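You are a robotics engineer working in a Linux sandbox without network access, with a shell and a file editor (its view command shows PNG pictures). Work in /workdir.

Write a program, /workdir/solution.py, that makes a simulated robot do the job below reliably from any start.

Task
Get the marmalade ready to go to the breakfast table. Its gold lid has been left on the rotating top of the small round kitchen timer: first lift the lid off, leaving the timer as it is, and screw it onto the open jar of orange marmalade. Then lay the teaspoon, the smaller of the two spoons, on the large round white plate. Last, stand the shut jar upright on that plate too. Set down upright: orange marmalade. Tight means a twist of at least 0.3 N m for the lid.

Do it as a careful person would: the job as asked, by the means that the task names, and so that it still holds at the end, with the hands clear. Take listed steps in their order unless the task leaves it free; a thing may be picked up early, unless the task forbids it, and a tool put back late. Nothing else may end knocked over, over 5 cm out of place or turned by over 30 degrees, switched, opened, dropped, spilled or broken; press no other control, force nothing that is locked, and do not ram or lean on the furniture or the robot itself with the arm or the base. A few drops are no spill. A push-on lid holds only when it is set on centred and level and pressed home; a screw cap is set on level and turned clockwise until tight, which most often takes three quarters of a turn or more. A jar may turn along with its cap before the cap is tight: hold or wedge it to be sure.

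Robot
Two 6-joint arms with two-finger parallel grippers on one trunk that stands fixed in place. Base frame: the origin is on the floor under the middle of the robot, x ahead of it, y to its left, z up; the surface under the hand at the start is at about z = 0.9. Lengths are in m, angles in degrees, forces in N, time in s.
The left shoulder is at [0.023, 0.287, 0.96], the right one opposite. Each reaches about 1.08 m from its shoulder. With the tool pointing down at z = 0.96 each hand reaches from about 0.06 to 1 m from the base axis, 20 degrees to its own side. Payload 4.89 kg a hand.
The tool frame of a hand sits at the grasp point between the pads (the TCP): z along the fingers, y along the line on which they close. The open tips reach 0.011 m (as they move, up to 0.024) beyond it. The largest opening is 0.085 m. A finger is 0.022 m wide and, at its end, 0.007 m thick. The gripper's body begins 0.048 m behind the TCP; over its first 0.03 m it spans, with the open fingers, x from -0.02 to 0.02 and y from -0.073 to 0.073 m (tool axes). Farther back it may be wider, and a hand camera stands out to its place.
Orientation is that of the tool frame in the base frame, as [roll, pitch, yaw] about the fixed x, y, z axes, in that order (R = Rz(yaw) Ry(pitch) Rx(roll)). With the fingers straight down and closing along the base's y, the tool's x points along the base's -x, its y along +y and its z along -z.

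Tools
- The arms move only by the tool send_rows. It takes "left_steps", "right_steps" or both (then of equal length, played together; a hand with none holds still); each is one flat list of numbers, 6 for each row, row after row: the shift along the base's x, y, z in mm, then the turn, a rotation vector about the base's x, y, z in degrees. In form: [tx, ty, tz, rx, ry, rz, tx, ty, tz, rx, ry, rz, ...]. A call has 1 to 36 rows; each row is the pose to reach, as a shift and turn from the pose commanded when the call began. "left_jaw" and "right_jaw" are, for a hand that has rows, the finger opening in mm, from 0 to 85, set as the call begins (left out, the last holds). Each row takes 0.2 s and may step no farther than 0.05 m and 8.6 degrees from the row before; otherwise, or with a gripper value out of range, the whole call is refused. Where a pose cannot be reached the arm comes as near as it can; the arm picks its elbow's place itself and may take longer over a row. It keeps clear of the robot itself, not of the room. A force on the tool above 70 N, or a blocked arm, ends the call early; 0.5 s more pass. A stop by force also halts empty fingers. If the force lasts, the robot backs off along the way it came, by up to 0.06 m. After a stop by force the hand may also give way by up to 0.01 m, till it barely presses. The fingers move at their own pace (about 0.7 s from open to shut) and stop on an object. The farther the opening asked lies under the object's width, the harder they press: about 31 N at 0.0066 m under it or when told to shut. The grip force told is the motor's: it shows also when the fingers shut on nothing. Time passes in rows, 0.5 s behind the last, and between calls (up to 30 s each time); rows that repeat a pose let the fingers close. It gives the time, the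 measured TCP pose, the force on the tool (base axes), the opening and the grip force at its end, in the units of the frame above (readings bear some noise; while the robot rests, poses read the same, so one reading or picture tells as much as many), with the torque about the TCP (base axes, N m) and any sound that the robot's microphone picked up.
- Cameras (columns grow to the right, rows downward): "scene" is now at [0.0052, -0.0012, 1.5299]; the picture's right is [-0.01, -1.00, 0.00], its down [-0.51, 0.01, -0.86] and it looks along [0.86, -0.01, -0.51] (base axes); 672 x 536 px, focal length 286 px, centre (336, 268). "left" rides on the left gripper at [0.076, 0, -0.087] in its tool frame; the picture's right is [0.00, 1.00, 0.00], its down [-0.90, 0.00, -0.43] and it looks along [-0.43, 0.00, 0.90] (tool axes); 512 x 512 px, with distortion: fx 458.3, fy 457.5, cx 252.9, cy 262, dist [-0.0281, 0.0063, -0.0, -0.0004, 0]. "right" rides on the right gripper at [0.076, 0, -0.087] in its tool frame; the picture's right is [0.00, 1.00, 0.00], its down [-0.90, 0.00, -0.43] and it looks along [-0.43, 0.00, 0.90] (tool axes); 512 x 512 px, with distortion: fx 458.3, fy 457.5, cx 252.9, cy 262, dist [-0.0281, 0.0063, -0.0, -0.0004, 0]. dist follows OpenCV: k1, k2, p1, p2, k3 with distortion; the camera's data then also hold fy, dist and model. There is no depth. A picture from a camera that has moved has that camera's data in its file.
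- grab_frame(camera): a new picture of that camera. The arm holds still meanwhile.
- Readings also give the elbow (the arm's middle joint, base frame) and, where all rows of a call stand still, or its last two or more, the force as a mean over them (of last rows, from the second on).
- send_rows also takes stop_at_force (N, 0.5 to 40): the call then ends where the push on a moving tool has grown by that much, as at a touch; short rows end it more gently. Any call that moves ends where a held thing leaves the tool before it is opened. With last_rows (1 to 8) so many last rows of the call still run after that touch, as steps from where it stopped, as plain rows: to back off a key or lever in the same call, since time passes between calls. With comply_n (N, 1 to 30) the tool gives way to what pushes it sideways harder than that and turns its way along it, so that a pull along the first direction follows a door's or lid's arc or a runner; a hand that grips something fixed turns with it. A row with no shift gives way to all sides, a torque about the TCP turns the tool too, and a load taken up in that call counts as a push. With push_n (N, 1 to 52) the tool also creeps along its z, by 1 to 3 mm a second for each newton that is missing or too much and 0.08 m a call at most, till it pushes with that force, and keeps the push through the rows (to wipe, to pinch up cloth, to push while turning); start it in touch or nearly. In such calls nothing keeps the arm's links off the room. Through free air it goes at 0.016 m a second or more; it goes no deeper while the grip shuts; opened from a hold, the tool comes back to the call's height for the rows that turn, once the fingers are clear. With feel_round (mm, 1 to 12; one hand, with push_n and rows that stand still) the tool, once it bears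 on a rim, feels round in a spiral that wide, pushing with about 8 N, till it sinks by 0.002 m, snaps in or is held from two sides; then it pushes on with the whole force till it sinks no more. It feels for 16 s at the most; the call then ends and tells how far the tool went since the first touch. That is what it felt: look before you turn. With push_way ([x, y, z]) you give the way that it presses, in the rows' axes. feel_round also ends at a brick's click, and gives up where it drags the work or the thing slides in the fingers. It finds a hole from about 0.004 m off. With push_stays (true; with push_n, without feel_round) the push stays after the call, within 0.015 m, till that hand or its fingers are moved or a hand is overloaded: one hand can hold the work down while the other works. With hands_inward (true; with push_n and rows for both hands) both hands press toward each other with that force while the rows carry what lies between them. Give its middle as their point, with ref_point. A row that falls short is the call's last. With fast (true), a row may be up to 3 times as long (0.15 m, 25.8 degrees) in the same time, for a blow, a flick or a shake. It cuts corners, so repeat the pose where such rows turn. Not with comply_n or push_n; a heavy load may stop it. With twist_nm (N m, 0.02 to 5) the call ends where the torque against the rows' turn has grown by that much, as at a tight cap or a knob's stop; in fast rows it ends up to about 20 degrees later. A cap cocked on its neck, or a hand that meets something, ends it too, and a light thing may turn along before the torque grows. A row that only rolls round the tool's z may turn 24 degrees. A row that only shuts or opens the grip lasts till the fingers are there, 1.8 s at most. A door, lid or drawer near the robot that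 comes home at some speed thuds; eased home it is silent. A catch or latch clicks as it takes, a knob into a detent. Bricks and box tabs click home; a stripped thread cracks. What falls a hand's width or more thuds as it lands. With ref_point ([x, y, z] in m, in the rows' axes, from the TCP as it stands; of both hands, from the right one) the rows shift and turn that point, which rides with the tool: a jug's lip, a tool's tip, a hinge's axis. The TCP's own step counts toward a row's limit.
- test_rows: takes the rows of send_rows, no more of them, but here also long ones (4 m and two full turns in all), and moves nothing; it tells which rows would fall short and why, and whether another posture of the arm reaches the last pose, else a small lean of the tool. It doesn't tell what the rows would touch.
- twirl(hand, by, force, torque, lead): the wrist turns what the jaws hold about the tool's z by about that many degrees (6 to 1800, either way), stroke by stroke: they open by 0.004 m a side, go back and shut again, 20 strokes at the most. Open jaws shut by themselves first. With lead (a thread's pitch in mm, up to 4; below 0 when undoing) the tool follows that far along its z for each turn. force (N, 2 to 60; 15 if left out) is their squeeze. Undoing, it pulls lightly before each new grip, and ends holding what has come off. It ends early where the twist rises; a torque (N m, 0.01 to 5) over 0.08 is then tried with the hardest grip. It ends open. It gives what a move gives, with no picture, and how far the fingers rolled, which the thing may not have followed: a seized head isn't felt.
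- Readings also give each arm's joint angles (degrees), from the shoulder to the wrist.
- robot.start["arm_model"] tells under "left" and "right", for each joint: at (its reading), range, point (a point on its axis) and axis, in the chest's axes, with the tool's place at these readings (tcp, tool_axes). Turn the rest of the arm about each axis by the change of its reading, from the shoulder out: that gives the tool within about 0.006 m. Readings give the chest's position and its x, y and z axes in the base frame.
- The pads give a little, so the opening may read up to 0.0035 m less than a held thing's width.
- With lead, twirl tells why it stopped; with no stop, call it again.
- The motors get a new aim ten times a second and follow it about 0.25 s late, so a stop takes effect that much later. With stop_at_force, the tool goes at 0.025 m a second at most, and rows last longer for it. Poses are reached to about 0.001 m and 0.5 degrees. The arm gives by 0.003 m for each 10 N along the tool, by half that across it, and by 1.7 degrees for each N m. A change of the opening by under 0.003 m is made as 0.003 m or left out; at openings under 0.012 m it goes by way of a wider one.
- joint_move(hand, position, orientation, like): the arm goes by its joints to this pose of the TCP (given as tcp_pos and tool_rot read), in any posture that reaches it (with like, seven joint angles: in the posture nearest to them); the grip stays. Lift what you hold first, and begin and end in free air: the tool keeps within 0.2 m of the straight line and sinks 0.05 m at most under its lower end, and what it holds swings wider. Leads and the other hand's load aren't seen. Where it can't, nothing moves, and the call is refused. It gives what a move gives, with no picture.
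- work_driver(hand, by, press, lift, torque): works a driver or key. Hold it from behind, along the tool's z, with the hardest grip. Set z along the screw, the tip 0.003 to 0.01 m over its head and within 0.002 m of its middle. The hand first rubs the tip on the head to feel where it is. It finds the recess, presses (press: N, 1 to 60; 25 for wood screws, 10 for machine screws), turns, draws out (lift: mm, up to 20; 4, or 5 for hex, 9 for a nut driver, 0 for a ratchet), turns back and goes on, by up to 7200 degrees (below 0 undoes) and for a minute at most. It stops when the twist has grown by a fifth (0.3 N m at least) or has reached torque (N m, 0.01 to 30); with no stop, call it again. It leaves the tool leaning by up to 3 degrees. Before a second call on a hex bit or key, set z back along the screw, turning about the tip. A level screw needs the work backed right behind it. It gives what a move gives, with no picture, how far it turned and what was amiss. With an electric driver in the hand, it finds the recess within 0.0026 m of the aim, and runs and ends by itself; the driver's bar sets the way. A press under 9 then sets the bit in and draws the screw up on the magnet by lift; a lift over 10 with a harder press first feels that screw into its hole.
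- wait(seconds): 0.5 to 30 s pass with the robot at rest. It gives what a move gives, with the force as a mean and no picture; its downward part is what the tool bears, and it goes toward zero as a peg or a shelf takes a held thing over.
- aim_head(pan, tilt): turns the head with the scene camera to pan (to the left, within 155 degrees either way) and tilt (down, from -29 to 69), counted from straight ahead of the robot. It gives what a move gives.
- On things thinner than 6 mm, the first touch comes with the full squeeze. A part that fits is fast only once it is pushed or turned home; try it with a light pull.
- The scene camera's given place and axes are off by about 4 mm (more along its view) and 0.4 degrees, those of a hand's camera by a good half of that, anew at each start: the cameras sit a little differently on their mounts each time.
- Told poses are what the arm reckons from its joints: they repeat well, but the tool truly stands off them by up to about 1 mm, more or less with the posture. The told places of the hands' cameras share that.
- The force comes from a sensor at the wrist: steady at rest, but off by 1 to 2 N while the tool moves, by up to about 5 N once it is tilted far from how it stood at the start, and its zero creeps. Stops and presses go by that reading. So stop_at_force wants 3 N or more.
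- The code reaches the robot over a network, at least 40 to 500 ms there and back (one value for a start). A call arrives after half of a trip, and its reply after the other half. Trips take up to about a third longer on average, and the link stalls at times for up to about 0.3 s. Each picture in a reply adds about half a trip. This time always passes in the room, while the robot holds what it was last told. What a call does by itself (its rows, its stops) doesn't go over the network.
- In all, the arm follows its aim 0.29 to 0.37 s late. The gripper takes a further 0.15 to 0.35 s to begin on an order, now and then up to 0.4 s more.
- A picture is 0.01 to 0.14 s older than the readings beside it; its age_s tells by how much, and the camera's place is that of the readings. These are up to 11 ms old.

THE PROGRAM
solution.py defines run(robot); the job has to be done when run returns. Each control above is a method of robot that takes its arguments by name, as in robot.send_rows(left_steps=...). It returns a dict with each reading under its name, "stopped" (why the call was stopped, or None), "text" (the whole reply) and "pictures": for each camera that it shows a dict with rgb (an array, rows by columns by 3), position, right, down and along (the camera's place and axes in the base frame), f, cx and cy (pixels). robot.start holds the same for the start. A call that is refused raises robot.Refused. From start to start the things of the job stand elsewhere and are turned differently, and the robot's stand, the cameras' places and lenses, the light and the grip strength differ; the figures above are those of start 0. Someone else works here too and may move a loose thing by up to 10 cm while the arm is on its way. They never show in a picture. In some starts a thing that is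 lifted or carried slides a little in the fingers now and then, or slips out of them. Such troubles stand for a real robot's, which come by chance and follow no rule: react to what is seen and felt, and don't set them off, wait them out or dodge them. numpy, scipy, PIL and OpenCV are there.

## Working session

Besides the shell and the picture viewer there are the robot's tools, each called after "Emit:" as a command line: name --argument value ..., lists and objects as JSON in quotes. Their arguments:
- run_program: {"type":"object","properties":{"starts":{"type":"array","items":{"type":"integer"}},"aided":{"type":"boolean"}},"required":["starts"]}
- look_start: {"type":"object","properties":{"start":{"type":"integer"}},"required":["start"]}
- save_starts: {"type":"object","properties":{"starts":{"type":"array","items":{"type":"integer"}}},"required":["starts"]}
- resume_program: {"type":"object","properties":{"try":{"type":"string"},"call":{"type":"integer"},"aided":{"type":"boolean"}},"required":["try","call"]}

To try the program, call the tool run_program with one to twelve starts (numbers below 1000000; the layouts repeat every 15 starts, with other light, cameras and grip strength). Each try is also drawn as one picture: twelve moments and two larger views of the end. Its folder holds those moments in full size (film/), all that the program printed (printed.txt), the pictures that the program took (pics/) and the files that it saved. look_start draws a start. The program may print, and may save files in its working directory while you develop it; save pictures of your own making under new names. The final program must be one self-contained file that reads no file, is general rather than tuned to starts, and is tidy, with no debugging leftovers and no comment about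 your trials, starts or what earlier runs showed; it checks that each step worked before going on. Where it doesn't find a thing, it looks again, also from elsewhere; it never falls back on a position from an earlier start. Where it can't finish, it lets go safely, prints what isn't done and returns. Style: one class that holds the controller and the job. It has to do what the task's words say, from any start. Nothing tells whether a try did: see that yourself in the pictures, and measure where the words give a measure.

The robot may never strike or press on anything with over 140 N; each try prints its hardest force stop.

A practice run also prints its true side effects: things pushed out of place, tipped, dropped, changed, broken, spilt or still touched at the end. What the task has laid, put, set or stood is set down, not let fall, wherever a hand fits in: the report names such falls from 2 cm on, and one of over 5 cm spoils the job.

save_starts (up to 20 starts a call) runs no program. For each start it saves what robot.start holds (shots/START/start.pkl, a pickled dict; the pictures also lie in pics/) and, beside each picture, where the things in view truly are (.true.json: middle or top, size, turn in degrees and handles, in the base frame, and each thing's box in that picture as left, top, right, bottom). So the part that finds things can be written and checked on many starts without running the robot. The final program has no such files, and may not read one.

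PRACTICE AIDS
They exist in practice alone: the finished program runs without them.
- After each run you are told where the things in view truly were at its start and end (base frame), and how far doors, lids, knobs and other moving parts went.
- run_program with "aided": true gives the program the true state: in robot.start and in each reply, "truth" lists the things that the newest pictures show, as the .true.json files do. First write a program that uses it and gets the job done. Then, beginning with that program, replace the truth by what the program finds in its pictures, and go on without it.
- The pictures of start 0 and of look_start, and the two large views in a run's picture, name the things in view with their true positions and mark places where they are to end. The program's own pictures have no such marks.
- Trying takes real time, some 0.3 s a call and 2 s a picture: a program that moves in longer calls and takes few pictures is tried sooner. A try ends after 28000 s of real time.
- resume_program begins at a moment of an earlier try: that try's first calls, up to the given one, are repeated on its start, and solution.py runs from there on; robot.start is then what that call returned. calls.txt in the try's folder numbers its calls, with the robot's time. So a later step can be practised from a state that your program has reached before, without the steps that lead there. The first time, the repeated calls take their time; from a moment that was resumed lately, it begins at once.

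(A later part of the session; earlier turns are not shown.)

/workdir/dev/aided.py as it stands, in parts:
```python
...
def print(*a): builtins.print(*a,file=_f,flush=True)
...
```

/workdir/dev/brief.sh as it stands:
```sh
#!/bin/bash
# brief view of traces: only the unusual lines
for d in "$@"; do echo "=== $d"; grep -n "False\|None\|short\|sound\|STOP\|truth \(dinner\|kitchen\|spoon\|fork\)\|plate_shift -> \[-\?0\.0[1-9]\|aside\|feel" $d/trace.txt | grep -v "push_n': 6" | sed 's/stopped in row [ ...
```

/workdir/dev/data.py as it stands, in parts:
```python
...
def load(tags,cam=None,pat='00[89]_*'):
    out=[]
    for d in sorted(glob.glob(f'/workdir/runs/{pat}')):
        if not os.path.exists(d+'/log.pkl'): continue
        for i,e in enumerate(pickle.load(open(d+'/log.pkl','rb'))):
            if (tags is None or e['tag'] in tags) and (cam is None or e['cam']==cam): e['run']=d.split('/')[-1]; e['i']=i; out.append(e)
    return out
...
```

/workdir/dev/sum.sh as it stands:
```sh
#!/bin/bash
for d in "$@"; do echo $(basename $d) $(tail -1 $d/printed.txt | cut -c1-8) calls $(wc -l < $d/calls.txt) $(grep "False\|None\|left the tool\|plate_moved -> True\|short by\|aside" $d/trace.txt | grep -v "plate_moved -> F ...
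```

Emit:
run_program --starts '[45,47,50,53,57,58,61,63,66,70,71,74]' --aided true

```text
start 45: the program ran to its end; ended at 681 s after 269 calls; force stops 1, the hardest at 98 N; side effects: none; picture: runs/015_start45/film.png
truly, at the start (base frame, m): orange marmalade jar middle [0.6, -0.013, 0.951], turned 6.0 degrees; teaspoon middle [0.561, -0.205, 0.907], turned -109.0 degrees; dinner plate middle [0.85, -0.04, 0.912], turned -90.0 degrees; kitchen timer middle [0.619, 0.137, 0.917], turned -70.0 degrees; lid middle [0.619, 0.137, 0.964], turned -70.0 degrees; dial middle [0.619, 0.137, 0.948], turned to 0.0 degrees (shut 0.0, open 355.0); cutlery drawer middle [0.709, 0.15, 0.754], slid to 0.0 (shut 0.0, open 0.4); cereal bowl middle [0.915, 0.215, 0.934], turned -90.0 degrees; spoon middle [0.855, 0.335, 0.909], turned -16.0 degrees; mug middle [0.84, -0.37, 0.947], turned -125.0 degrees
truly, at the end (base frame, m): orange marmalade jar middle [0.794, -0.018, 0.964], turned 2.0 degrees; teaspoon middle [0.822, -0.073, 0.913], turned -48.0 degrees; dinner plate middle [0.85, -0.04, 0.912], turned -90.0 degrees; kitchen timer middle [0.62, 0.137, 0.917], turned -70.0 degrees; dial middle [0.62, 0.137, 0.948], turned to -0.0 degrees (shut 0.0, open 355.0); tumbler middle [0.7, -0.57, 0.946], turned -90.0 degrees
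truly, parts that move: dial turns from 0 (shut) to 355 (open) degrees: 0 at the start, 0 to 0 on the way, -0 at the end; cutlery drawer slides from 0 (shut) to 400 (open) mm: 0 at the start, 0 to 0 on the way, 0 at the end; utensil drawer slides from 0 (shut) to 400 (open) mm: 0 at the start, 0 to 0 on the way, 0 at the end; kettle lid turns from 0 (shut) to 82 (open) degrees: -0 at the start, -0 to -0 on the way, -0 at the end; kettle switch turns from 0 (shut) to 14 (open) degrees: 0 at the start, 0 to 0 on the way, 0 at the end; food cupboard door turns from 0 (shut) to 100 (open) degrees: 0 at the start, 0 to 0 on the way, 0 at the end
Not done: the jar is not standing on the plate beside the teaspoon (the teaspoon was not found).

start 47: the program ran to its end; ended at 337 s after 147 calls; force stops 0; side effects: none; picture: runs/015_start47/film.png
truly, at the start (base frame, m): orange marmalade jar middle [0.576, -0.028, 0.951], turned -76.0 degrees; teaspoon middle [0.632, -0.275, 0.907], turned -179.0 degrees; dinner plate middle [0.85, 0.01, 0.912], turned -90.0 degrees; kitchen timer middle [0.709, 0.227, 0.917], turned 62.0 degrees; lid middle [0.709, 0.227, 0.964], turned 62.0 degrees; dial middle [0.709, 0.227, 0.948], turned to 0.0 degrees (shut 0.0, open 355.0); tumbler middle [0.7, -0.52, 0.946], turned -90.0 degrees; mug middle [0.84, -0.32, 0.947], turned -125.0 degrees
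truly, at the end (base frame, m): orange marmalade jar middle [0.864, 0.035, 0.958], turned -76.0 degrees; teaspoon middle [0.825, -0.023, 0.913], turned 143.0 degrees; dinner plate middle [0.85, 0.01, 0.912], turned -90.0 degrees; kitchen timer middle [0.709, 0.227, 0.917], turned 62.0 degrees; dial middle [0.709, 0.227, 0.948], turned to 0.0 degrees (shut 0.0, open 355.0); tumbler middle [0.7, -0.52, 0.946], turned -90.0 degrees
truly, parts that move: dial turns from 0 (shut) to 355 (open) degrees: 0 at the start, 0 to 0 on the way, 0 at the end; cutlery drawer slides from 0 (shut) to 400 (open) mm: 0 at the start, 0 to 0 on the way, 0 at the end; utensil drawer slides from 0 (shut) to 400 (open) mm: 0 at the start, 0 to 0 on the way, 0 at the end; kettle lid turns from 0 (shut) to 82 (open) degrees: -0 at the start, -0 to -0 on the way, -0 at the end; kettle switch turns from 0 (shut) to 14 (open) degrees: 0 at the start, 0 to 0 on the way, 0 at the end; food cupboard door turns from 0 (shut) to 100 (open) degrees: 0 at the start, 0 to 0 on the way, 0 at the end
Done: the jar is shut tight and stands on the plate beside the teaspoon.

start 50: the program ran to its end; ended at 363 s after 171 calls; force stops 0; side effects: none; picture: runs/015_start50/film.png
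truly, at the start (base frame, m): orange marmalade jar middle [0.484, -0.084, 0.951], turned -122.0 degrees; teaspoon middle [0.566, -0.103, 0.907], turned -90.0 degrees; dinner plate middle [0.75, -0.04, 0.912], turned -90.0 degrees; kitchen timer middle [0.493, 0.117, 0.917], turned -146.0 degrees; lid middle [0.493, 0.117, 0.964], turned -146.0 degrees; dial middle [0.493, 0.117, 0.948], turned to 0.0 degrees (shut 0.0, open 355.0); mug middle [0.74, -0.37, 0.947], turned -125.0 degrees; tumbler middle [0.6, -0.57, 0.946], turned -90.0 degrees
truly, at the end (base frame, m): orange marmalade jar middle [0.771, -0.022, 0.958], turned -122.0 degrees; teaspoon middle [0.719, -0.07, 0.913], turned -47.0 degrees; dinner plate middle [0.75, -0.04, 0.912], turned -90.0 degrees; kitchen timer middle [0.493, 0.117, 0.917], turned -146.0 degrees; dial middle [0.493, 0.117, 0.948], turned to 0.0 degrees (shut 0.0, open 355.0); tumbler middle [0.6, -0.57, 0.946], turned -90.0 degrees; mug middle [0.74, -0.37, 0.947], turned -125.0 degrees; spoon middle [0.755, 0.335, 0.909], turned -16.0 degrees
truly, parts that move: dial turns from 0 (shut) to 355 (open) degrees: 0 at the start, 0 to 0 on the way, 0 at the end; cutlery drawer slides from 0 (shut) to 400 (open) mm: 0 at the start, 0 to 0 on the way, 0 at the end; utensil drawer slides from 0 (shut) to 400 (open) mm: 0 at the start, 0 to 0 on the way, 0 at the end; kettle lid turns from 0 (shut) to 82 (open) degrees: -0 at the start, -0 to -0 on the way, -0 at the end; kettle switch turns from 0 (shut) to 14 (open) degrees: 0 at the start, 0 to 0 on the way, 0 at the end
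Done: the jar is shut tight and stands on the plate beside the teaspoon.

start 53: the program ran to its end; ended at 343 s after 164 calls; force stops 0; side effects: none; picture: runs/015_start53/film.png
truly, at the start (base frame, m): orange marmalade jar middle [0.585, 0.029, 0.951], turned -118.0 degrees; teaspoon middle [0.697, -0.206, 0.907], turned 119.0 degrees; dinner plate middle [0.85, 0.06, 0.912], turned -90.0 degrees; kitchen timer middle [0.756, 0.274, 0.917], turned 95.0 degrees; lid middle [0.756, 0.274, 0.964], turned 95.0 degrees; dial middle [0.756, 0.274, 0.948], turned to 0.0 degrees (shut 0.0, open 355.0); mug middle [0.84, -0.27, 0.947], turned -125.0 degrees; tumbler middle [0.7, -0.47, 0.946], turned -90.0 degrees
truly, at the end (base frame, m): orange marmalade jar middle [0.867, 0.081, 0.958], turned -118.0 degrees; teaspoon middle [0.824, 0.024, 0.915], turned 140.0 degrees; dinner plate middle [0.85, 0.06, 0.912], turned -90.0 degrees; kitchen timer middle [0.756, 0.274, 0.917], turned 95.0 degrees; tumbler middle [0.7, -0.47, 0.946], turned -90.0 degrees; dial middle [0.756, 0.274, 0.948], turned to 0.0 degrees (shut 0.0, open 355.0)
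truly, parts that move: dial turns from 0 (shut) to 355 (open) degrees: 0 at the start, 0 to 0 on the way, 0 at the end; cutlery drawer slides from 0 (shut) to 400 (open) mm: 0 at the start, 0 to 0 on the way, 0 at the end; kettle switch turns from 0 (shut) to 14 (open) degrees: 0 at the start, 0 to 0 on the way, 0 at the end; utensil drawer slides from 0 (shut) to 400 (open) mm: 0 at the start, 0 to 0 on the way, 0 at the end; kettle lid turns from 0 (shut) to 82 (open) degrees: -0 at the start, -0 to -0 on the way, -0 at the end
Done: the jar is shut tight and stands on the plate beside the teaspoon.

start 57: the program ran to its end; ended at 332 s after 145 calls; force stops 0; side effects: none; picture: runs/015_start57/film.png
truly, at the start (base frame, m): orange marmalade jar middle [0.576, 0.048, 0.951], turned -15.0 degrees; teaspoon middle [0.796, -0.164, 0.907], turned 8.0 degrees; dinner plate middle [0.852, 0.021, 0.912], turned 91.0 degrees; kitchen timer middle [0.619, 0.174, 0.917], turned 120.0 degrees; lid middle [0.619, 0.174, 0.964], turned 120.0 degrees; dial middle [0.619, 0.174, 0.948], turned to 0.0 degrees (shut 0.0, open 355.0); mug middle [0.84, -0.32, 0.947], turned -125.0 degrees; tumbler middle [0.7, -0.52, 0.946], turned -90.0 degrees; cereal bowl middle [0.915, 0.265, 0.934], turned -90.0 degrees; spoon middle [0.855, 0.385, 0.909], turned -16.0 degrees; cutlery drawer middle [0.709, 0.2, 0.754], slid to 0.0 (shut 0.0, open 0.4); fork middle [0.875, 0.475, 0.911], turned 18.0 degrees
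truly, at the end (base frame, m): orange marmalade jar middle [0.87, 0.048, 0.958], turned -15.0 degrees; teaspoon middle [0.823, -0.006, 0.914], turned -42.0 degrees; dinner plate middle [0.852, 0.021, 0.912], turned 91.0 degrees; kitchen timer middle [0.619, 0.174, 0.917], turned 120.0 degrees; dial middle [0.619, 0.174, 0.948], turned to 0.0 degrees (shut 0.0, open 355.0); tumbler middle [0.7, -0.52, 0.946], turned -90.0 degrees
truly, parts that move: dial turns from 0 (shut) to 355 (open) degrees: 0 at the start, 0 to 0 on the way, 0 at the end; cutlery drawer slides from 0 (shut) to 400 (open) mm: 0 at the start, 0 to 0 on the way, 0 at the end; utensil drawer slides from 0 (shut) to 400 (open) mm: 0 at the start, 0 to 0 on the way, 0 at the end; kettle lid turns from 0 (shut) to 82 (open) degrees: -0 at the start, -0 to -0 on the way, -0 at the end; kettle switch turns from 0 (shut) to 14 (open) degrees: 0 at the start, 0 to 0 on the way, 0 at the end
Done: the jar is shut tight and stands on the plate beside the teaspoon.

start 58: the program ran to its end; ended at 302 s after 146 calls; force stops 0; side effects: none; picture: runs/015_start58/film.png
truly, at the start (base frame, m): orange marmalade jar middle [0.51, 0.019, 0.951], turned 31.0 degrees; teaspoon middle [0.598, -0.178, 0.907], turned -168.0 degrees; dinner plate middle [0.8, 0.01, 0.912], turned -90.0 degrees; kitchen timer middle [0.65, 0.244, 0.917], turned -118.0 degrees; lid middle [0.65, 0.244, 0.964], turned -118.0 degrees; dial middle [0.65, 0.244, 0.948], turned to 0.0 degrees (shut 0.0, open 355.0); mug middle [0.79, -0.32, 0.947], turned -125.0 degrees; tumbler middle [0.65, -0.52, 0.946], turned -90.0 degrees; cereal bowl middle [0.865, 0.265, 0.934], turned -90.0 degrees
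truly, at the end (base frame, m): orange marmalade jar middle [0.816, 0.033, 0.958], turned 31.0 degrees; teaspoon middle [0.776, -0.024, 0.914], turned 143.0 degrees; dinner plate middle [0.8, 0.01, 0.912], turned -90.0 degrees; kitchen timer middle [0.65, 0.244, 0.917], turned -118.0 degrees; dial middle [0.65, 0.244, 0.948], turned to 0.1 degrees (shut 0.0, open 355.0); tumbler middle [0.65, -0.52, 0.946], turned -90.0 degrees; mug middle [0.79, -0.32, 0.947], turned -125.0 degrees
truly, parts that move: dial turns from 0 (shut) to 355 (open) degrees: 0 at the start, 0 to 0.1 on the way, 0.1 at the end; cutlery drawer slides from 0 (shut) to 400 (open) mm: 0 at the start, 0 to 0 on the way, 0 at the end; utensil drawer slides from 0 (shut) to 400 (open) mm: 0 at the start, 0 to 0 on the way, 0 at the end; kettle lid turns from 0 (shut) to 82 (open) degrees: -0 at the start, -0 to -0 on the way, -0 at the end; kettle switch turns from 0 (shut) to 14 (open) degrees: 0 at the start, 0 to 0 on the way, 0 at the end
Done: the jar is shut tight and stands on the plate beside the teaspoon.

start 61: the program ran to its end; ended at 358 s after 165 calls; force stops 0; side effects: none; picture: runs/015_start61/film.png
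truly, at the start (base frame, m): orange marmalade jar middle [0.596, 0.056, 0.951], turned -51.0 degrees; teaspoon middle [0.609, -0.226, 0.907], turned -115.0 degrees; dinner plate middle [0.807, 0.04, 0.912], turned 90.0 degrees; kitchen timer middle [0.659, 0.302, 0.917], turned -100.0 degrees; lid middle [0.659, 0.302, 0.964], turned -100.0 degrees; dial middle [0.659, 0.302, 0.948], turned to 0.0 degrees (shut 0.0, open 355.0); cutlery drawer middle [0.659, 0.25, 0.754], slid to 0.0 (shut 0.0, open 0.4); cereal bowl middle [0.865, 0.315, 0.934], turned -90.0 degrees; spoon middle [0.805, 0.435, 0.909], turned -16.0 degrees
truly, at the end (base frame, m): orange marmalade jar middle [0.827, 0.061, 0.958], turned -51.0 degrees; teaspoon middle [0.784, 0.005, 0.913], turned -39.0 degrees; dinner plate middle [0.807, 0.04, 0.912], turned 90.0 degrees; kitchen timer middle [0.66, 0.302, 0.917], turned -100.0 degrees; dial middle [0.66, 0.302, 0.948], turned to 0.0 degrees (shut 0.0, open 355.0); tumbler middle [0.65, -0.47, 0.946], turned -90.0 degrees; mug middle [0.79, -0.27, 0.947], turned -125.0 degrees
truly, parts that move: dial turns from 0 (shut) to 355 (open) degrees: 0 at the start, 0 to 0 on the way, 0 at the end; cutlery drawer slides from 0 (shut) to 400 (open) mm: 0 at the start, 0 to 0 on the way, 0 at the end; kettle switch turns from 0 (shut) to 14 (open) degrees: 0 at the start, 0 to 0 on the way, 0 at the end; utensil drawer slides from 0 (shut) to 400 (open) mm: 0 at the start, 0 to 0 on the way, 0 at the end; kettle lid turns from 0 (shut) to 82 (open) degrees: -0 at the start, -0 to -0 on the way, -0 at the end; food cupboard door turns from 0 (shut) to 100 (open) degrees: 0 at the start, 0 to 0 on the way, 0 at the end
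Done: the jar is shut tight and stands on the plate beside the teaspoon.

start 63: the program ran to its end; ended at 319 s after 147 calls; force stops 0; side effects: none; picture: runs/015_start63/film.png
truly, at the start (base frame, m): orange marmalade jar middle [0.555, -0.029, 0.951], turned 153.0 degrees; teaspoon middle [0.597, -0.22, 0.907], turned 46.0 degrees; dinner plate middle [0.8, 0.01, 0.912], turned -90.0 degrees; kitchen timer middle [0.54, 0.231, 0.917], turned -23.0 degrees; lid middle [0.54, 0.231, 0.964], turned -23.0 degrees; dial middle [0.54, 0.231, 0.948], turned to 0.0 degrees (shut 0.0, open 355.0); cereal bowl middle [0.865, 0.265, 0.934], turned -90.0 degrees; spoon middle [0.805, 0.385, 0.909], turned -16.0 degrees; cutlery drawer middle [0.659, 0.2, 0.754], slid to 0.0 (shut 0.0, open 0.4); fork middle [0.825, 0.475, 0.911], turned 18.0 degrees
truly, at the end (base frame, m): orange marmalade jar middle [0.816, 0.034, 0.958], turned 154.0 degrees; teaspoon middle [0.773, -0.025, 0.914], turned -40.0 degrees; dinner plate middle [0.8, 0.01, 0.912], turned -90.0 degrees; kitchen timer middle [0.54, 0.231, 0.917], turned -23.0 degrees; dial middle [0.54, 0.231, 0.948], turned to 0.0 degrees (shut 0.0, open 355.0); tumbler middle [0.65, -0.52, 0.946], turned -90.0 degrees; mug middle [0.79, -0.32, 0.947], turned -125.0 degrees
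truly, parts that move: dial turns from 0 (shut) to 355 (open) degrees: 0 at the start, 0 to 0 on the way, 0 at the end; cutlery drawer slides from 0 (shut) to 400 (open) mm: 0 at the start, 0 to 0 on the way, 0 at the end; kettle switch turns from 0 (shut) to 14 (open) degrees: 0 at the start, 0 to 0 on the way, 0 at the end; utensil drawer slides from 0 (shut) to 400 (open) mm: 0 at the start, 0 to 0 on the way, 0 at the end; kettle lid turns from 0 (shut) to 82 (open) degrees: -0 at the start, -0 to -0 on the way, -0 at the end; food cupboard door turns from 0 (shut) to 100 (open) degrees: 0 at the start, 0 to 0 on the way, 0 at the end
Done: the jar is shut tight and stands on the plate beside the teaspoon.

start 66: the program ran to its end; ended at 446 s after 181 calls; force stops 0; side effects: none; picture: runs/015_start66/film.png
truly, at the start (base frame, m): orange marmalade jar middle [0.572, 0.012, 0.951], turned -131.0 degrees; teaspoon middle [0.646, -0.27, 0.907], turned 118.0 degrees; dinner plate middle [0.85, 0.01, 0.912], turned -90.0 degrees; kitchen timer middle [0.719, 0.273, 0.917], turned -64.0 degrees; lid middle [0.719, 0.273, 0.964], turned -65.0 degrees; dial middle [0.719, 0.273, 0.948], turned to 0.0 degrees (shut 0.0, open 355.0); cereal bowl middle [0.915, 0.265, 0.934], turned -90.0 degrees; cutlery drawer middle [0.709, 0.2, 0.754], slid to 0.0 (shut 0.0, open 0.4); spoon middle [0.855, 0.385, 0.909], turned -16.0 degrees; mug middle [0.84, -0.32, 0.947], turned -125.0 degrees; tumbler middle [0.7, -0.52, 0.946], turned -90.0 degrees
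truly, at the end (base frame, m): orange marmalade jar middle [0.879, 0.031, 0.958], turned -133.0 degrees; teaspoon middle [0.828, -0.02, 0.917], turned 124.0 degrees; dinner plate middle [0.85, 0.01, 0.912], turned -90.0 degrees; kitchen timer middle [0.72, 0.273, 0.917], turned -64.0 degrees; dial middle [0.72, 0.273, 0.948], turned to -0.0 degrees (shut 0.0, open 355.0); tumbler middle [0.7, -0.52, 0.946], turned -90.0 degrees
truly, parts that move: dial turns from 0 (shut) to 355 (open) degrees: 0 at the start, 0 to 0 on the way, -0 at the end; cutlery drawer slides from 0 (shut) to 400 (open) mm: 0 at the start, 0 to 0 on the way, 0 at the end; utensil drawer slides from 0 (shut) to 400 (open) mm: 0 at the start, 0 to 0 on the way, 0 at the end; kettle lid turns from 0 (shut) to 82 (open) degrees: -0 at the start, -0 to -0 on the way, -0 at the end; kettle switch turns from 0 (shut) to 14 (open) degrees: 0 at the start, 0 to 0 on the way, 0 at the end; food cupboard door turns from 0 (shut) to 100 (open) degrees: 0 at the start, 0 to 0 on the way, 0 at the end
Done: the jar is shut tight and stands on the plate beside the teaspoon.

start 70: the program ran to its end; ended at 325 s after 147 calls; force stops 0; side effects: none; picture: runs/015_start70/film.png
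truly, at the start (base frame, m): orange marmalade jar middle [0.499, 0.128, 0.951], turned 5.0 degrees; teaspoon middle [0.45, -0.196, 0.907], turned -69.0 degrees; dinner plate middle [0.75, 0.06, 0.912], turned -90.0 degrees; kitchen timer middle [0.44, 0.299, 0.917], turned -82.0 degrees; lid middle [0.44, 0.299, 0.964], turned -82.0 degrees; dial middle [0.44, 0.299, 0.948], turned to 0.0 degrees (shut 0.0, open 355.0)
truly, at the end (base frame, m): orange marmalade jar middle [0.77, 0.08, 0.958], turned 5.0 degrees; teaspoon middle [0.727, 0.024, 0.913], turned -35.0 degrees; dinner plate middle [0.75, 0.06, 0.912], turned -90.0 degrees; kitchen timer middle [0.44, 0.299, 0.917], turned -82.0 degrees; dial middle [0.44, 0.299, 0.948], turned to 0.0 degrees (shut 0.0, open 355.0); tumbler middle [0.6, -0.47, 0.946], turned -90.0 degrees; mug middle [0.74, -0.27, 0.947], turned -125.0 degrees; dish brush middle [0.73, -0.5, 0.92], turned -82.0 degrees; spoon middle [0.755, 0.435, 0.909], turned -16.0 degrees
truly, parts that move: dial turns from 0 (shut) to 355 (open) degrees: 0 at the start, 0 to 0 on the way, 0 at the end; cutlery drawer slides from 0 (shut) to 400 (open) mm: 0 at the start, 0 to 0 on the way, 0 at the end; utensil drawer slides from 0 (shut) to 400 (open) mm: 0 at the start, 0 to 0 on the way, 0 at the end; kettle lid turns from 0 (shut) to 82 (open) degrees: -0 at the start, -0 to -0 on the way, -0 at the end; kettle switch turns from 0 (shut) to 14 (open) degrees: 0 at the start, 0 to 0 on the way, 0 at the end; food cupboard door turns from 0 (shut) to 100 (open) degrees: 0 at the start, 0 to 0 on the way, 0 at the end
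Done: the jar is shut tight and stands on the plate beside the teaspoon.

start 71: the program ran to its end; ended at 342 s after 146 calls; force stops 0; side effects: none; picture: runs/015_start71/film.png
truly, at the start (base frame, m): orange marmalade jar middle [0.577, 0.009, 0.951], turned -8.0 degrees; teaspoon middle [0.556, -0.243, 0.907], turned 75.0 degrees; dinner plate middle [0.8, 0.01, 0.912], turned -90.0 degrees; kitchen timer middle [0.493, 0.21, 0.917], turned -141.0 degrees; lid middle [0.493, 0.21, 0.964], turned -141.0 degrees; dial middle [0.493, 0.21, 0.948], turned to 0.0 degrees (shut 0.0, open 355.0); mug middle [0.79, -0.32, 0.947], turned -125.0 degrees; tumbler middle [0.65, -0.52, 0.946], turned -90.0 degrees; cereal bowl middle [0.865, 0.265, 0.934], turned -90.0 degrees
truly, at the end (base frame, m): orange marmalade jar middle [0.818, 0.031, 0.958], turned -9.0 degrees; teaspoon middle [0.773, -0.022, 0.913], turned 141.0 degrees; dinner plate middle [0.8, 0.01, 0.912], turned -90.0 degrees; kitchen timer middle [0.493, 0.21, 0.917], turned -141.0 degrees; dial middle [0.493, 0.21, 0.948], turned to 0.1 degrees (shut 0.0, open 355.0); tumbler middle [0.65, -0.52, 0.946], turned -90.0 degrees; mug middle [0.79, -0.32, 0.947], turned -125.0 degrees
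truly, parts that move: dial turns from 0 (shut) to 355 (open) degrees: 0 at the start, 0 to 0.1 on the way, 0.1 at the end; cutlery drawer slides from 0 (shut) to 400 (open) mm: 0 at the start, 0 to 0 on the way, 0 at the end; kettle switch turns from 0 (shut) to 14 (open) degrees: 0 at the start, 0 to 0 on the way, 0 at the end; utensil drawer slides from 0 (shut) to 400 (open) mm: 0 at the start, 0 to 0 on the way, 0 at the end; kettle lid turns from 0 (shut) to 82 (open) degrees: -0 at the start, -0 to -0 on the way, -0 at the end; food cupboard door turns from 0 (shut) to 100 (open) degrees: 0 at the start, 0 to 0 on the way, 0 at the end
Done: the jar is shut tight and stands on the plate beside the teaspoon.

start 74: the program ran to its end; ended at 372 s after 162 calls; force stops 0; side effects: none; picture: runs/015_start74/film.png
truly, at the start (base frame, m): orange marmalade jar middle [0.573, 0.029, 0.951], turned 114.0 degrees; teaspoon middle [0.612, -0.234, 0.907], turned -72.0 degrees; dinner plate middle [0.876, 0.026, 0.912], turned 180.0 degrees; kitchen timer middle [0.792, 0.261, 0.917], turned -169.0 degrees; mug middle [0.84, -0.32, 0.947], turned -125.0 degrees; lid middle [0.792, 0.261, 0.964], turned -170.0 degrees; tumbler middle [0.7, -0.52, 0.946], turned -90.0 degrees
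truly, at the end (base frame, m): orange marmalade jar middle [0.894, 0.045, 0.958], turned 107.0 degrees; teaspoon middle [0.848, -0.01, 0.913], turned -43.0 degrees; dinner plate middle [0.876, 0.026, 0.912], turned 180.0 degrees; kitchen timer middle [0.792, 0.261, 0.917], turned -169.0 degrees; tumbler middle [0.7, -0.52, 0.946], turned -90.0 degrees; dial middle [0.792, 0.261, 0.948], turned to 0.0 degrees (shut 0.0, open 355.0)
truly, parts that move: dial turns from 0 (shut) to 355 (open) degrees: 0 at the start, 0 to 0 on the way, 0 at the end; cutlery drawer slides from 0 (shut) to 400 (open) mm: 0 at the start, 0 to 0 on the way, 0 at the end; utensil drawer slides from 0 (shut) to 400 (open) mm: 0 at the start, 0 to 0 on the way, 0 at the end; kettle lid turns from 0 (shut) to 82 (open) degrees: -0 at the start, -0 to -0 on the way, -0 at the end; kettle switch turns from 0 (shut) to 14 (open) degrees: 0 at the start, 0 to 0 on the way, 0 at the end; food cupboard door turns from 0 (shut) to 100 (open) degrees: 0 at the start, 0 to 0 on the way, 0 at the end
Done: the jar is shut tight and stands on the plate beside the teaspoon.
```

```bash
cd /workdir; dev/sum.sh runs/015_*; grep -n "" runs/015_start45/trace.txt | sed -n '62,135p' | grep -v "truth lid\|find_spoons -> ()" | cut -c1-260; grep -n "STOP" runs/015_start45/trace.txt | tail -3 | cut -c1-400
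```

```text
015_start45 Not done calls 269 spot_spoon#90 pick_spoon#99 spoon_step#99 SLIPx spoon_step#120 spoon_step#145 SLIPx jar_step#169 spot_spoon#178 spot_spoon#182 spot_spoon#184 spot_spoon#186 spot_spoon#188 spot_spoon#190 spot_spoon#192 spot_spoon#194 spot_spoon#196 spot_spoon#198 spot_spoon#200 spot_spoon#202 spot_spoon#204 spot_spoon#206 spot_spoon#208 spot_spoon#212 spot_spoon#214 spot_spoon#216 spot_spoon#218 spot_spoon#220 spot_spoon#222 spot_spoon#224 spot_spoon#226 spot_spoon#228 SHORTx spot_spoon#230 spot_spoon#232 spot_spoon#234 spot_spoon#238 spot_spoon#240 spot_spoon#244 spot_spoon#246 spot_spoon#248 spot_spoon#250 spot_spoon#252 spot_spoon#254 spot_spoon#256 spot_spoon#258 spot_spoon#260 spot_spoon#262 spot_spoon#264 spot_spoon#266 spot_spoon#268
015_start47 Done: th calls 147 spoon_step#106 SHORTx jar_step#135
015_start50 Done: th calls 171 spot_spoon#92 move_jar_aside#109 pick_spoon#109 spoon_step#109 spoon_step#130 jar_step#159
015_start53 Done: th calls 164 pick_spoon#96 spoon_step#96 spoon_step#123 SHORTx jar_step#152
015_start57 Done: th calls 145 spoon_step#104 SHORTx jar_step#133
015_start58 Done: th calls 146 spoon_step#105 jar_step#134
015_start61 Done: th calls 165 SLIPx spoon_step#99 spoon_step#124 jar_step#153
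015_start63 Done: th calls 147 spoon_step#106 jar_step#135
015_start66 Done: th calls 181 pick_spoon#97 spoon_step#97 SLIPx spoon_step#115 spoon_step#140 SHORTx jar_step#169
015_start70 Done: th calls 147 spoon_step#106 jar_step#135
015_start71 Done: th calls 146 spoon_step#105 jar_step#134
015_start74 Done: th calls 162 spoon_step#104 SHORTx jar_step#128 jar_step#150
62:      truth teaspoon [0.593, -0.272, 0.907] yaw -97.0 tilt 0
63:    #120 t291.0 right {'stop_at_force': 6} tcp [0.6016, -0.2659, 0.9658] w 0.0 F [0.2, 0.2, 0.0] Mz 0.0 STOP stopped in row 8 (right hand): the held thing left the tool 
64:#120 pic33 spoon_step -> False
65:    #121 t293.0 right {'right_jaw': 30} tcp [0.6018, -0.2656, 0.9658] w 0.0299 F [0.4, 0.1, 0.2] Mz 0.0  
66:0.06 0.67 0.19 0.13 #125 pic34 spot_plate -> [0.8625, -0.0342]
67:0.55 0.54 0.06 0.05 #127 pic35 spot_plate -> [0.85, -0.0367]
68:0.68 0.68 0.15 0.15 #128 pic36 spot_plate -> [0.8625, -0.0342]
69:#128 pic36 plate_moved -> False
70:#130 pic37 find_spoons -> ((1.3137,[0.5927, -0.2716],262.0000))
71:#130 pic37 spot_spoon -> [0.5927, -0.2716, 262.0]
72:#132 pic38 find_spoons -> ((1.2698,[0.5923, -0.2752],264.0000))
73:#132 pic38 spot_spoon -> [0.5923, -0.2752, 264.0]
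74:    #135 t331.9 right {'stop_at_force': 4} tcp [0.593, -0.2669, 0.9235] w 0.0296 F [0.2, 0.3, 0.6] Mz 0.01 STOP stopped in row 9 (right hand): TOUCH 
75:    #138 t336.2 right {'right_jaw': 0} tcp [0.593, -0.2666, 0.9244] w 0.0067 F [0.7, 0.7, 0.1] Mz 0.0  
76:#138 pic39 pick_spoon -> True
77:      truth teaspoon [0.591, -0.272, 0.949] yaw -96.0 tilt 3
78:      truth teaspoon [0.726, -0.15, 0.948] yaw -64.0 tilt 4
79:      truth teaspoon [0.814, -0.068, 0.948] yaw -44.0 tilt 4
80:0.60 0.60 0.11 0.12 #142 pic40 spot_plate -> [0.8617, -0.0334]
81:#142 pic40 plate_moved -> False
82:      truth teaspoon [0.815, -0.068, 0.916] yaw -44.0 tilt 5
83:    #143 t358.3 right {'stop_at_force': 3} tcp [0.812, -0.0644, 0.9342] w 0.0067 F [1.3, 0.3, 1.2] Mz -0.03 STOP stopped in row 19 (right hand): TOUCH 
84:0.57 0.57 0.13 0.06 #144 pic41 spot_plate -> [0.8617, -0.0334]
85:#144 pic41 plate_moved -> False
86:      truth teaspoon [0.817, -0.066, 0.915] yaw -46.0 tilt 13
87:    #145 t360.9 right {'right_jaw': 30} tcp [0.8119, -0.0643, 0.9343] w 0.0299 F [0.4, 0.7, 0.5] Mz 0.01  
88:#145 pic41 spoon_step -> False
89:0.07 0.67 0.19 0.12 #149 pic42 spot_plate -> [0.8625, -0.0342]
90:0.55 0.55 0.05 0.05 #151 pic43 spot_plate -> [0.85, -0.0367]
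91:0.68 0.68 0.16 0.16 #152 pic44 spot_plate -> [0.8625, -0.0342]
92:#152 pic44 plate_moved -> False
93:#154 pic45 find_spoons -> ((0.9330,[0.8192, -0.0631],314.0000))
94:#154 pic45 spot_spoon -> [0.8192, -0.0631, 314.0]
95:#154 pic45 jar_spot -> [0.868, -0.0167]
96:#154 pic45 spoon_step -> True
97:0.07 0.67 0.19 0.13 #156 pic46 spot_plate -> [0.8625, -0.0342]
98:0.55 0.55 0.06 0.06 #158 pic47 spot_plate -> [0.8501, -0.0416]
99:0.68 0.68 0.12 0.12 #159 pic48 spot_plate -> [0.8634, -0.0342]
100:#159 pic48 plate_moved -> False
101:#161 pic49 find_spoons -> ((1.3821,[0.8205, -0.0687],316.0000))
102:#161 pic49 spot_spoon -> [0.8205, -0.0687, 316.0]
103:0.32 0.32 0.49 0.63 0.76 0.76 0.72 #163 pic50 spot_lid -> [0.6009, -0.0144, 1.0045]
104:#163 pic50 find_jar -> [0.6002, -0.0138, 1.0065]
105:#163 pic50 jar_spot -> [0.8681, -0.0216]
106:0.73 #165 pic51 still_there -> True
107:    #167 t409.5 left {'left_jaw': 65} tcp [0.597, -0.0135, 0.9694] w 0.0705 F [-0.3, -0.5, 1.2] Mz 0.1  
108:      truth orange marmalade jar [0.6, -0.013, 0.985] yaw 6.0 tilt 0
110:#168 pic51 pick_jar -> True
111:      truth orange marmalade jar [0.794, -0.018, 0.964] yaw 2.0 tilt 24
112:      truth teaspoon [0.822, -0.073, 0.913] yaw -48.0 tilt 2
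114:    #169 t420.6 left {'stop_at_force': 6} tcp [0.7739, -0.0186, 1.0035] w 0.0647 F [-0.2, -0.1, 0.8] Mz 0.06 STOP stopped in row 36 (left hand): the held thing left the tool 
115:#169 pic51 jar_step -> False
116:    #170 t422.3 left {'left_jaw': 85} tcp [0.7738, -0.0187, 1.0034] w 0.0847 F [-0.4, 0.0, 0.6] Mz 0.05  
117:0.08 0.66 0.19 0.17 #173 pic52 spot_plate -> [0.8625, -0.0342]
118:0.55 0.55 0.05 0.05 #175 pic53 spot_plate -> [0.8501, -0.0409]
119:0.67 0.67 0.17 0.12 #176 pic54 spot_plate -> [0.8625, -0.0334]
120:#176 pic54 plate_moved -> False
122:#178 pic55 spot_spoon -> None
123:#180 pic56 find_spoons -> ((1.0128,[0.843, 0.4192],200.0000),(0.8332,[0.3862, -0.0696],168.0000),(0.6008,[0.8741, -0.0074],358.0000),(0.5947,[0.8204, 0.0866],200.0000))
124:#182 pic57 find_spoons -> ((0.6851,[0.8702, 0.4219],19.0000))
125:#182 pic57 spot_spoon -> None
127:#184 pic58 spot_spoon -> None
129:#186 pic59 spot_spoon -> None
131:#188 pic60 spot_spoon -> None
133:#190 pic61 spot_spoon -> None
134:#192 pic62 find_spoons -> ((0.6526,[0.4924, -0.3058],90.0000))
135:#192 pic62 spot_spoon -> None
83:    #143 t358.3 right {'stop_at_force': 3} tcp [0.812, -0.0644, 0.9342] w 0.0067 F [1.3, 0.3, 1.2] Mz -0.03 STOP stopped in row 19 (right hand): TOUCH 
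114:    #169 t420.6 left {'stop_at_force': 6} tcp [0.7739, -0.0186, 1.0035] w 0.0647 F [-0.2, -0.1, 0.8] Mz 0.06 STOP stopped in row 36 (left hand): the held thing left the tool 
174:    #231 t578.4 left {'left_jaw': 85} tcp [0.5362, -0.3321, 1.1696] w 0.0847 F [-0.7, 2.8, 2.5] Mz -0.28 STOP stopped in row 6 (left hand): the force on the tool passed its limit at 98 N (the readings are from after the stop) (hand on the other arm) 
```

View /workdir/runs/015_start45/film.png

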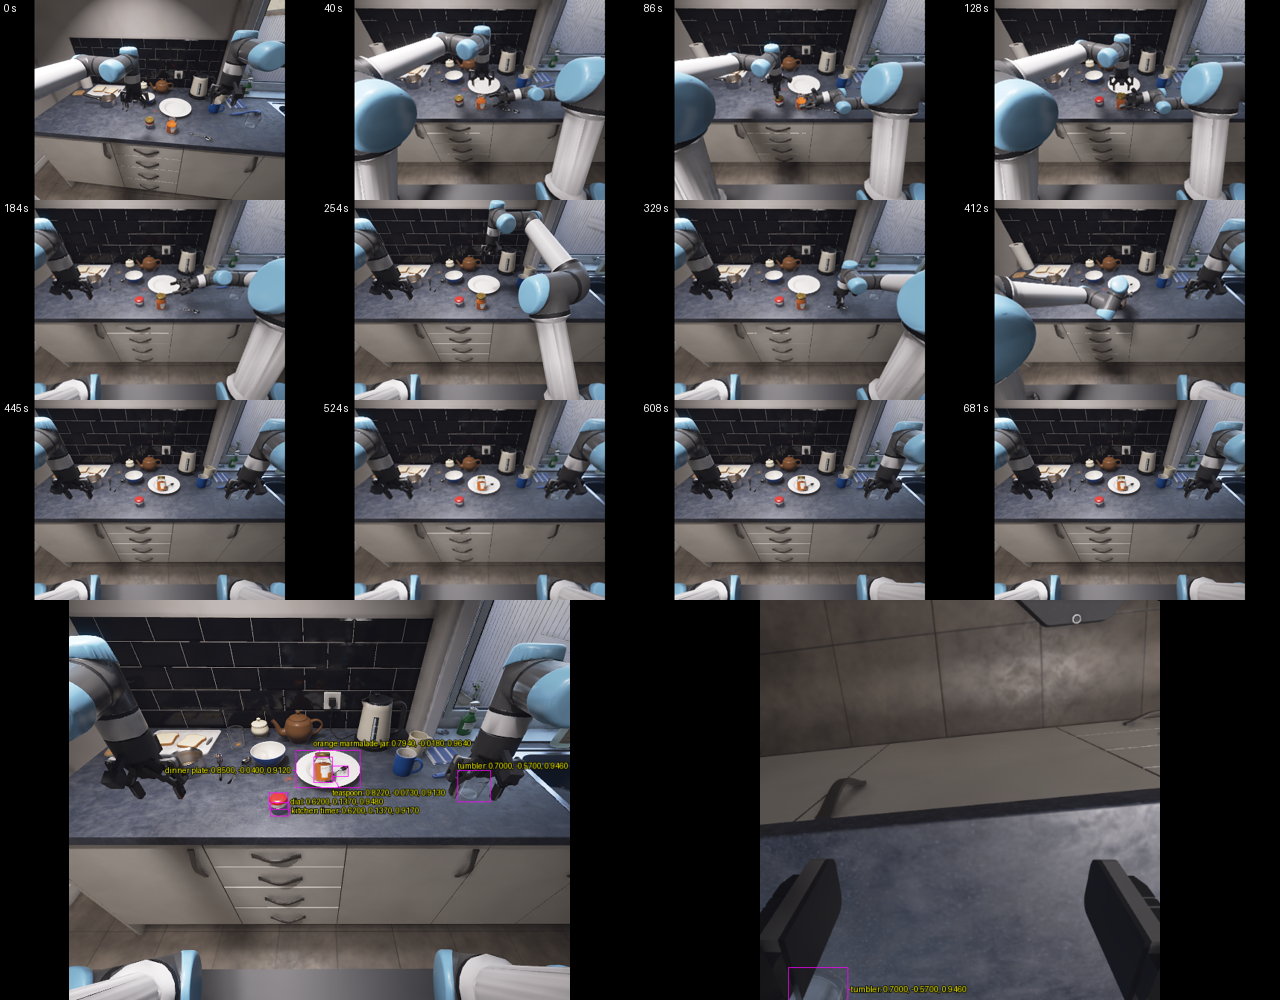

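```bash
cd /workdir
cp job.py dev/job_v3.py; grep -n "" job.py | sed -n '/# The jar/,$p' | cut -d: -f2-; grep -n "jar_step\|spoon_step\|#11[0-9]" runs/015_start47/trace.txt | cut -c1-100; sed -n 112,122p runs/015_start47/calls.txt | cut -c1-120; python3 - <<'E'
import pickle
L=pickle.load(open('runs/015_start45/log.pkl','rb'))
print(L[55]['truth']['orange marmalade jar'],L[55]['truth']['lid'])
E
```

```text
    # The jar

    def stand_jar(self):
        self.persist(self.jar_step, "left", "the jar could not be stood on the plate")

    def jar_room(self, place):
        """The room to spare between the jar at a place, the teaspoon and the edge of the plate's well."""
        from_spoon = apart(nearest_on(*spoon_ends(self.spoon), place), place) - 0.015
        return min(from_spoon, WELL_RADIUS + 0.006 - apart(place, self.plate)) - JAR_RADIUS

    def jar_spot(self):
        """The roomiest place for the jar on the plate."""
        return max(self.plate + grid(0.036, 0.002).reshape(-1, 2), key=self.jar_room)

    def find_jar(self):
        """Find the shut jar's top; its height is exact where the jar stands on the counter or in the well."""
        self.park("right")
        top = self.find_lid("jar")
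        level = COUNTER + SHUT_HEIGHT + (WELL_FLOOR if apart(top, self.plate) < WELL_RADIUS else 0)
        return on_level(self.now["pictures"]["left"], top, level) if abs(top[2] - level) < 0.02 else top

    def jar_step(self):
        """Check whether the jar stands in the plate's well beside the teaspoon; if not, take it there."""
        self.find_plate("left")
        self.find_spoon("left")
        top = self.find_jar()
        if not self.spoon_on_plate():
            if apart(top, self.plate) < PLATE_RADIUS:
                raise RuntimeError("the teaspoon has left the plate")
            self.lay_spoon()
            return False
        if self.jar_room(top[:2]) > -0.006:
            return True
        offset = self.jar_spot() - self.plate
        way = route(top[:2], self.plate + offset, self.timer, 0.085)
        heading = bearing(way[-1] - top[:2])
        if not self.pick_jar(top, heading, PLATE_HEIGHT + 0.009):
            return False
        height = self.aim["left"][0][2]
        if all(self.holds("left") and not self.creep("left", at(point, height), force=6) for point in way[:-1]):
            self.set_on_plate("left", offset, lambda point: self.jar_pose(at(point, height), heading), 7)
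        return False

    @staticmethod
    def jar_pose(position, heading):
        """The left hand leans far, for reach, and faces the way that it carries if it can.

        With the fingers at both sides of that way, a jar that slips is left standing behind.
        """
        outward = bearing(position[:2] - ARM_BASE["left"])
        for share in np.linspace(1, 0, 6):
            yaw = outward + share * np.clip(wrap(heading - outward), -55, 55)
            if reaches("left", position, downward(yaw, 40, yaw)):
                break
        return position, downward(yaw, 40, yaw)

    def pick_jar(self, top, heading, lift):
        """Take the shut jar by its body, from above and behind, and lift it."""
        grip, rotation = self.jar_pose(top - 0.034 * UP, heading)
        grip = grip - 0.005 * at(rotation[:2, 2], 0)
        self.move("left", grip + 0.1 * UP, rotation, jaw=85)
        if not self.still_there(fit_lid, top, 0.008):
            return False
        self.creep("left", grip, force=4)
        if self.pose("left")[0][2] > grip[2] + 0.006:
            return False
        # The fingers are told to stop outside the lid's width, so that they cannot snatch at it.
        if not self.grip("left", "jar", 0.067, 0.076, jaw=65):
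            return False
        return not self.move("left", self.aim["left"][0] + lift * UP, step=0.005) and self.holds("left")

    def move_jar_aside(self, point):
        """Make room for the right hand at a point by standing the jar on a free spot near by."""
        top = self.find_jar()
        def merit(spot):
            passing = apart(nearest_on(top[:2], spot, self.timer), self.timer)
            rooms = apart(spot, point) - 0.125, passing - 0.085, apart(spot, self.plate) - 0.19, spot[0] - top[0] + 0.02
            return min(*rooms, 0.015) - 0.05 * apart(spot, top)
        spot = max(top[:2] + grid(0.12, 0.01).reshape(-1, 2), key=merit)
        if self.pick_jar(top, bearing(top[:2] - ARM_BASE["left"]), 0.012):
            self.creep("left", at(spot, self.aim["left"][0][2]), force=6)
        self.let_go("left")


def run(robot):
    MarmaladeJob(robot).run()
59:#106 pic27 spoon_step -> False
61:0.05 0.70 0.22 0.14 #110 pic28 spot_plate -> [0.8583, 0.0158]
62:0.44 0.44 0.05 0.05 #112 pic29 spot_plate -> [0.8508, 0.0083]
63:0.70 0.70 0.16 0.16 #113 pic30 spot_plate -> [0.8583, 0.0158]
64:#113 pic30 plate_moved -> False
65:#115 pic31 find_spoons -> ((0.9463,[0.8279, -0.0252],144.0000),(0.6066,[0.7227, -0.0152],275.0000
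66:#115 pic31 spot_spoon -> [0.8279, -0.0252, 144.0]
67:#115 pic31 jar_spot -> [0.8688, 0.0283]
68:#115 pic31 spoon_step -> True
69:0.05 0.70 0.22 0.14 #117 pic32 spot_plate -> [0.8583, 0.0158]
70:0.39 0.39 0.06 0.05 #119 pic33 spot_plate -> [0.8492, 0.01]
95:#135 pic39 jar_step -> False
104:#146 pic44 jar_step -> True
112 256.6 s grab_frame
113 257.0 s grab_frame
114 258.9 s send_rows
115 259.1 s grab_frame
116 264.6 s send_rows
117 264.9 s grab_frame
118 269.5 s send_rows
119 269.8 s grab_frame
120 270.2 s grab_frame
121 272.1 s send_rows
122 272.3 s grab_frame
{'name': 'orange marmalade jar', 'centre': [0.794, -0.018, 0.964], 'size': [0.072, 0.072, 0.103], 'yaw': 2.0, 'tilt': 24, 'foot_top_z': [0.902, 1.026]} {'name': 'lid', 'centre': [0.814, -0.017, 1.008], 'size': [0.061, 0.061, 0.014], 'yaw': 25.0, 'tilt': 24, 'foot_top_z': [0.986, 1.03]}
```

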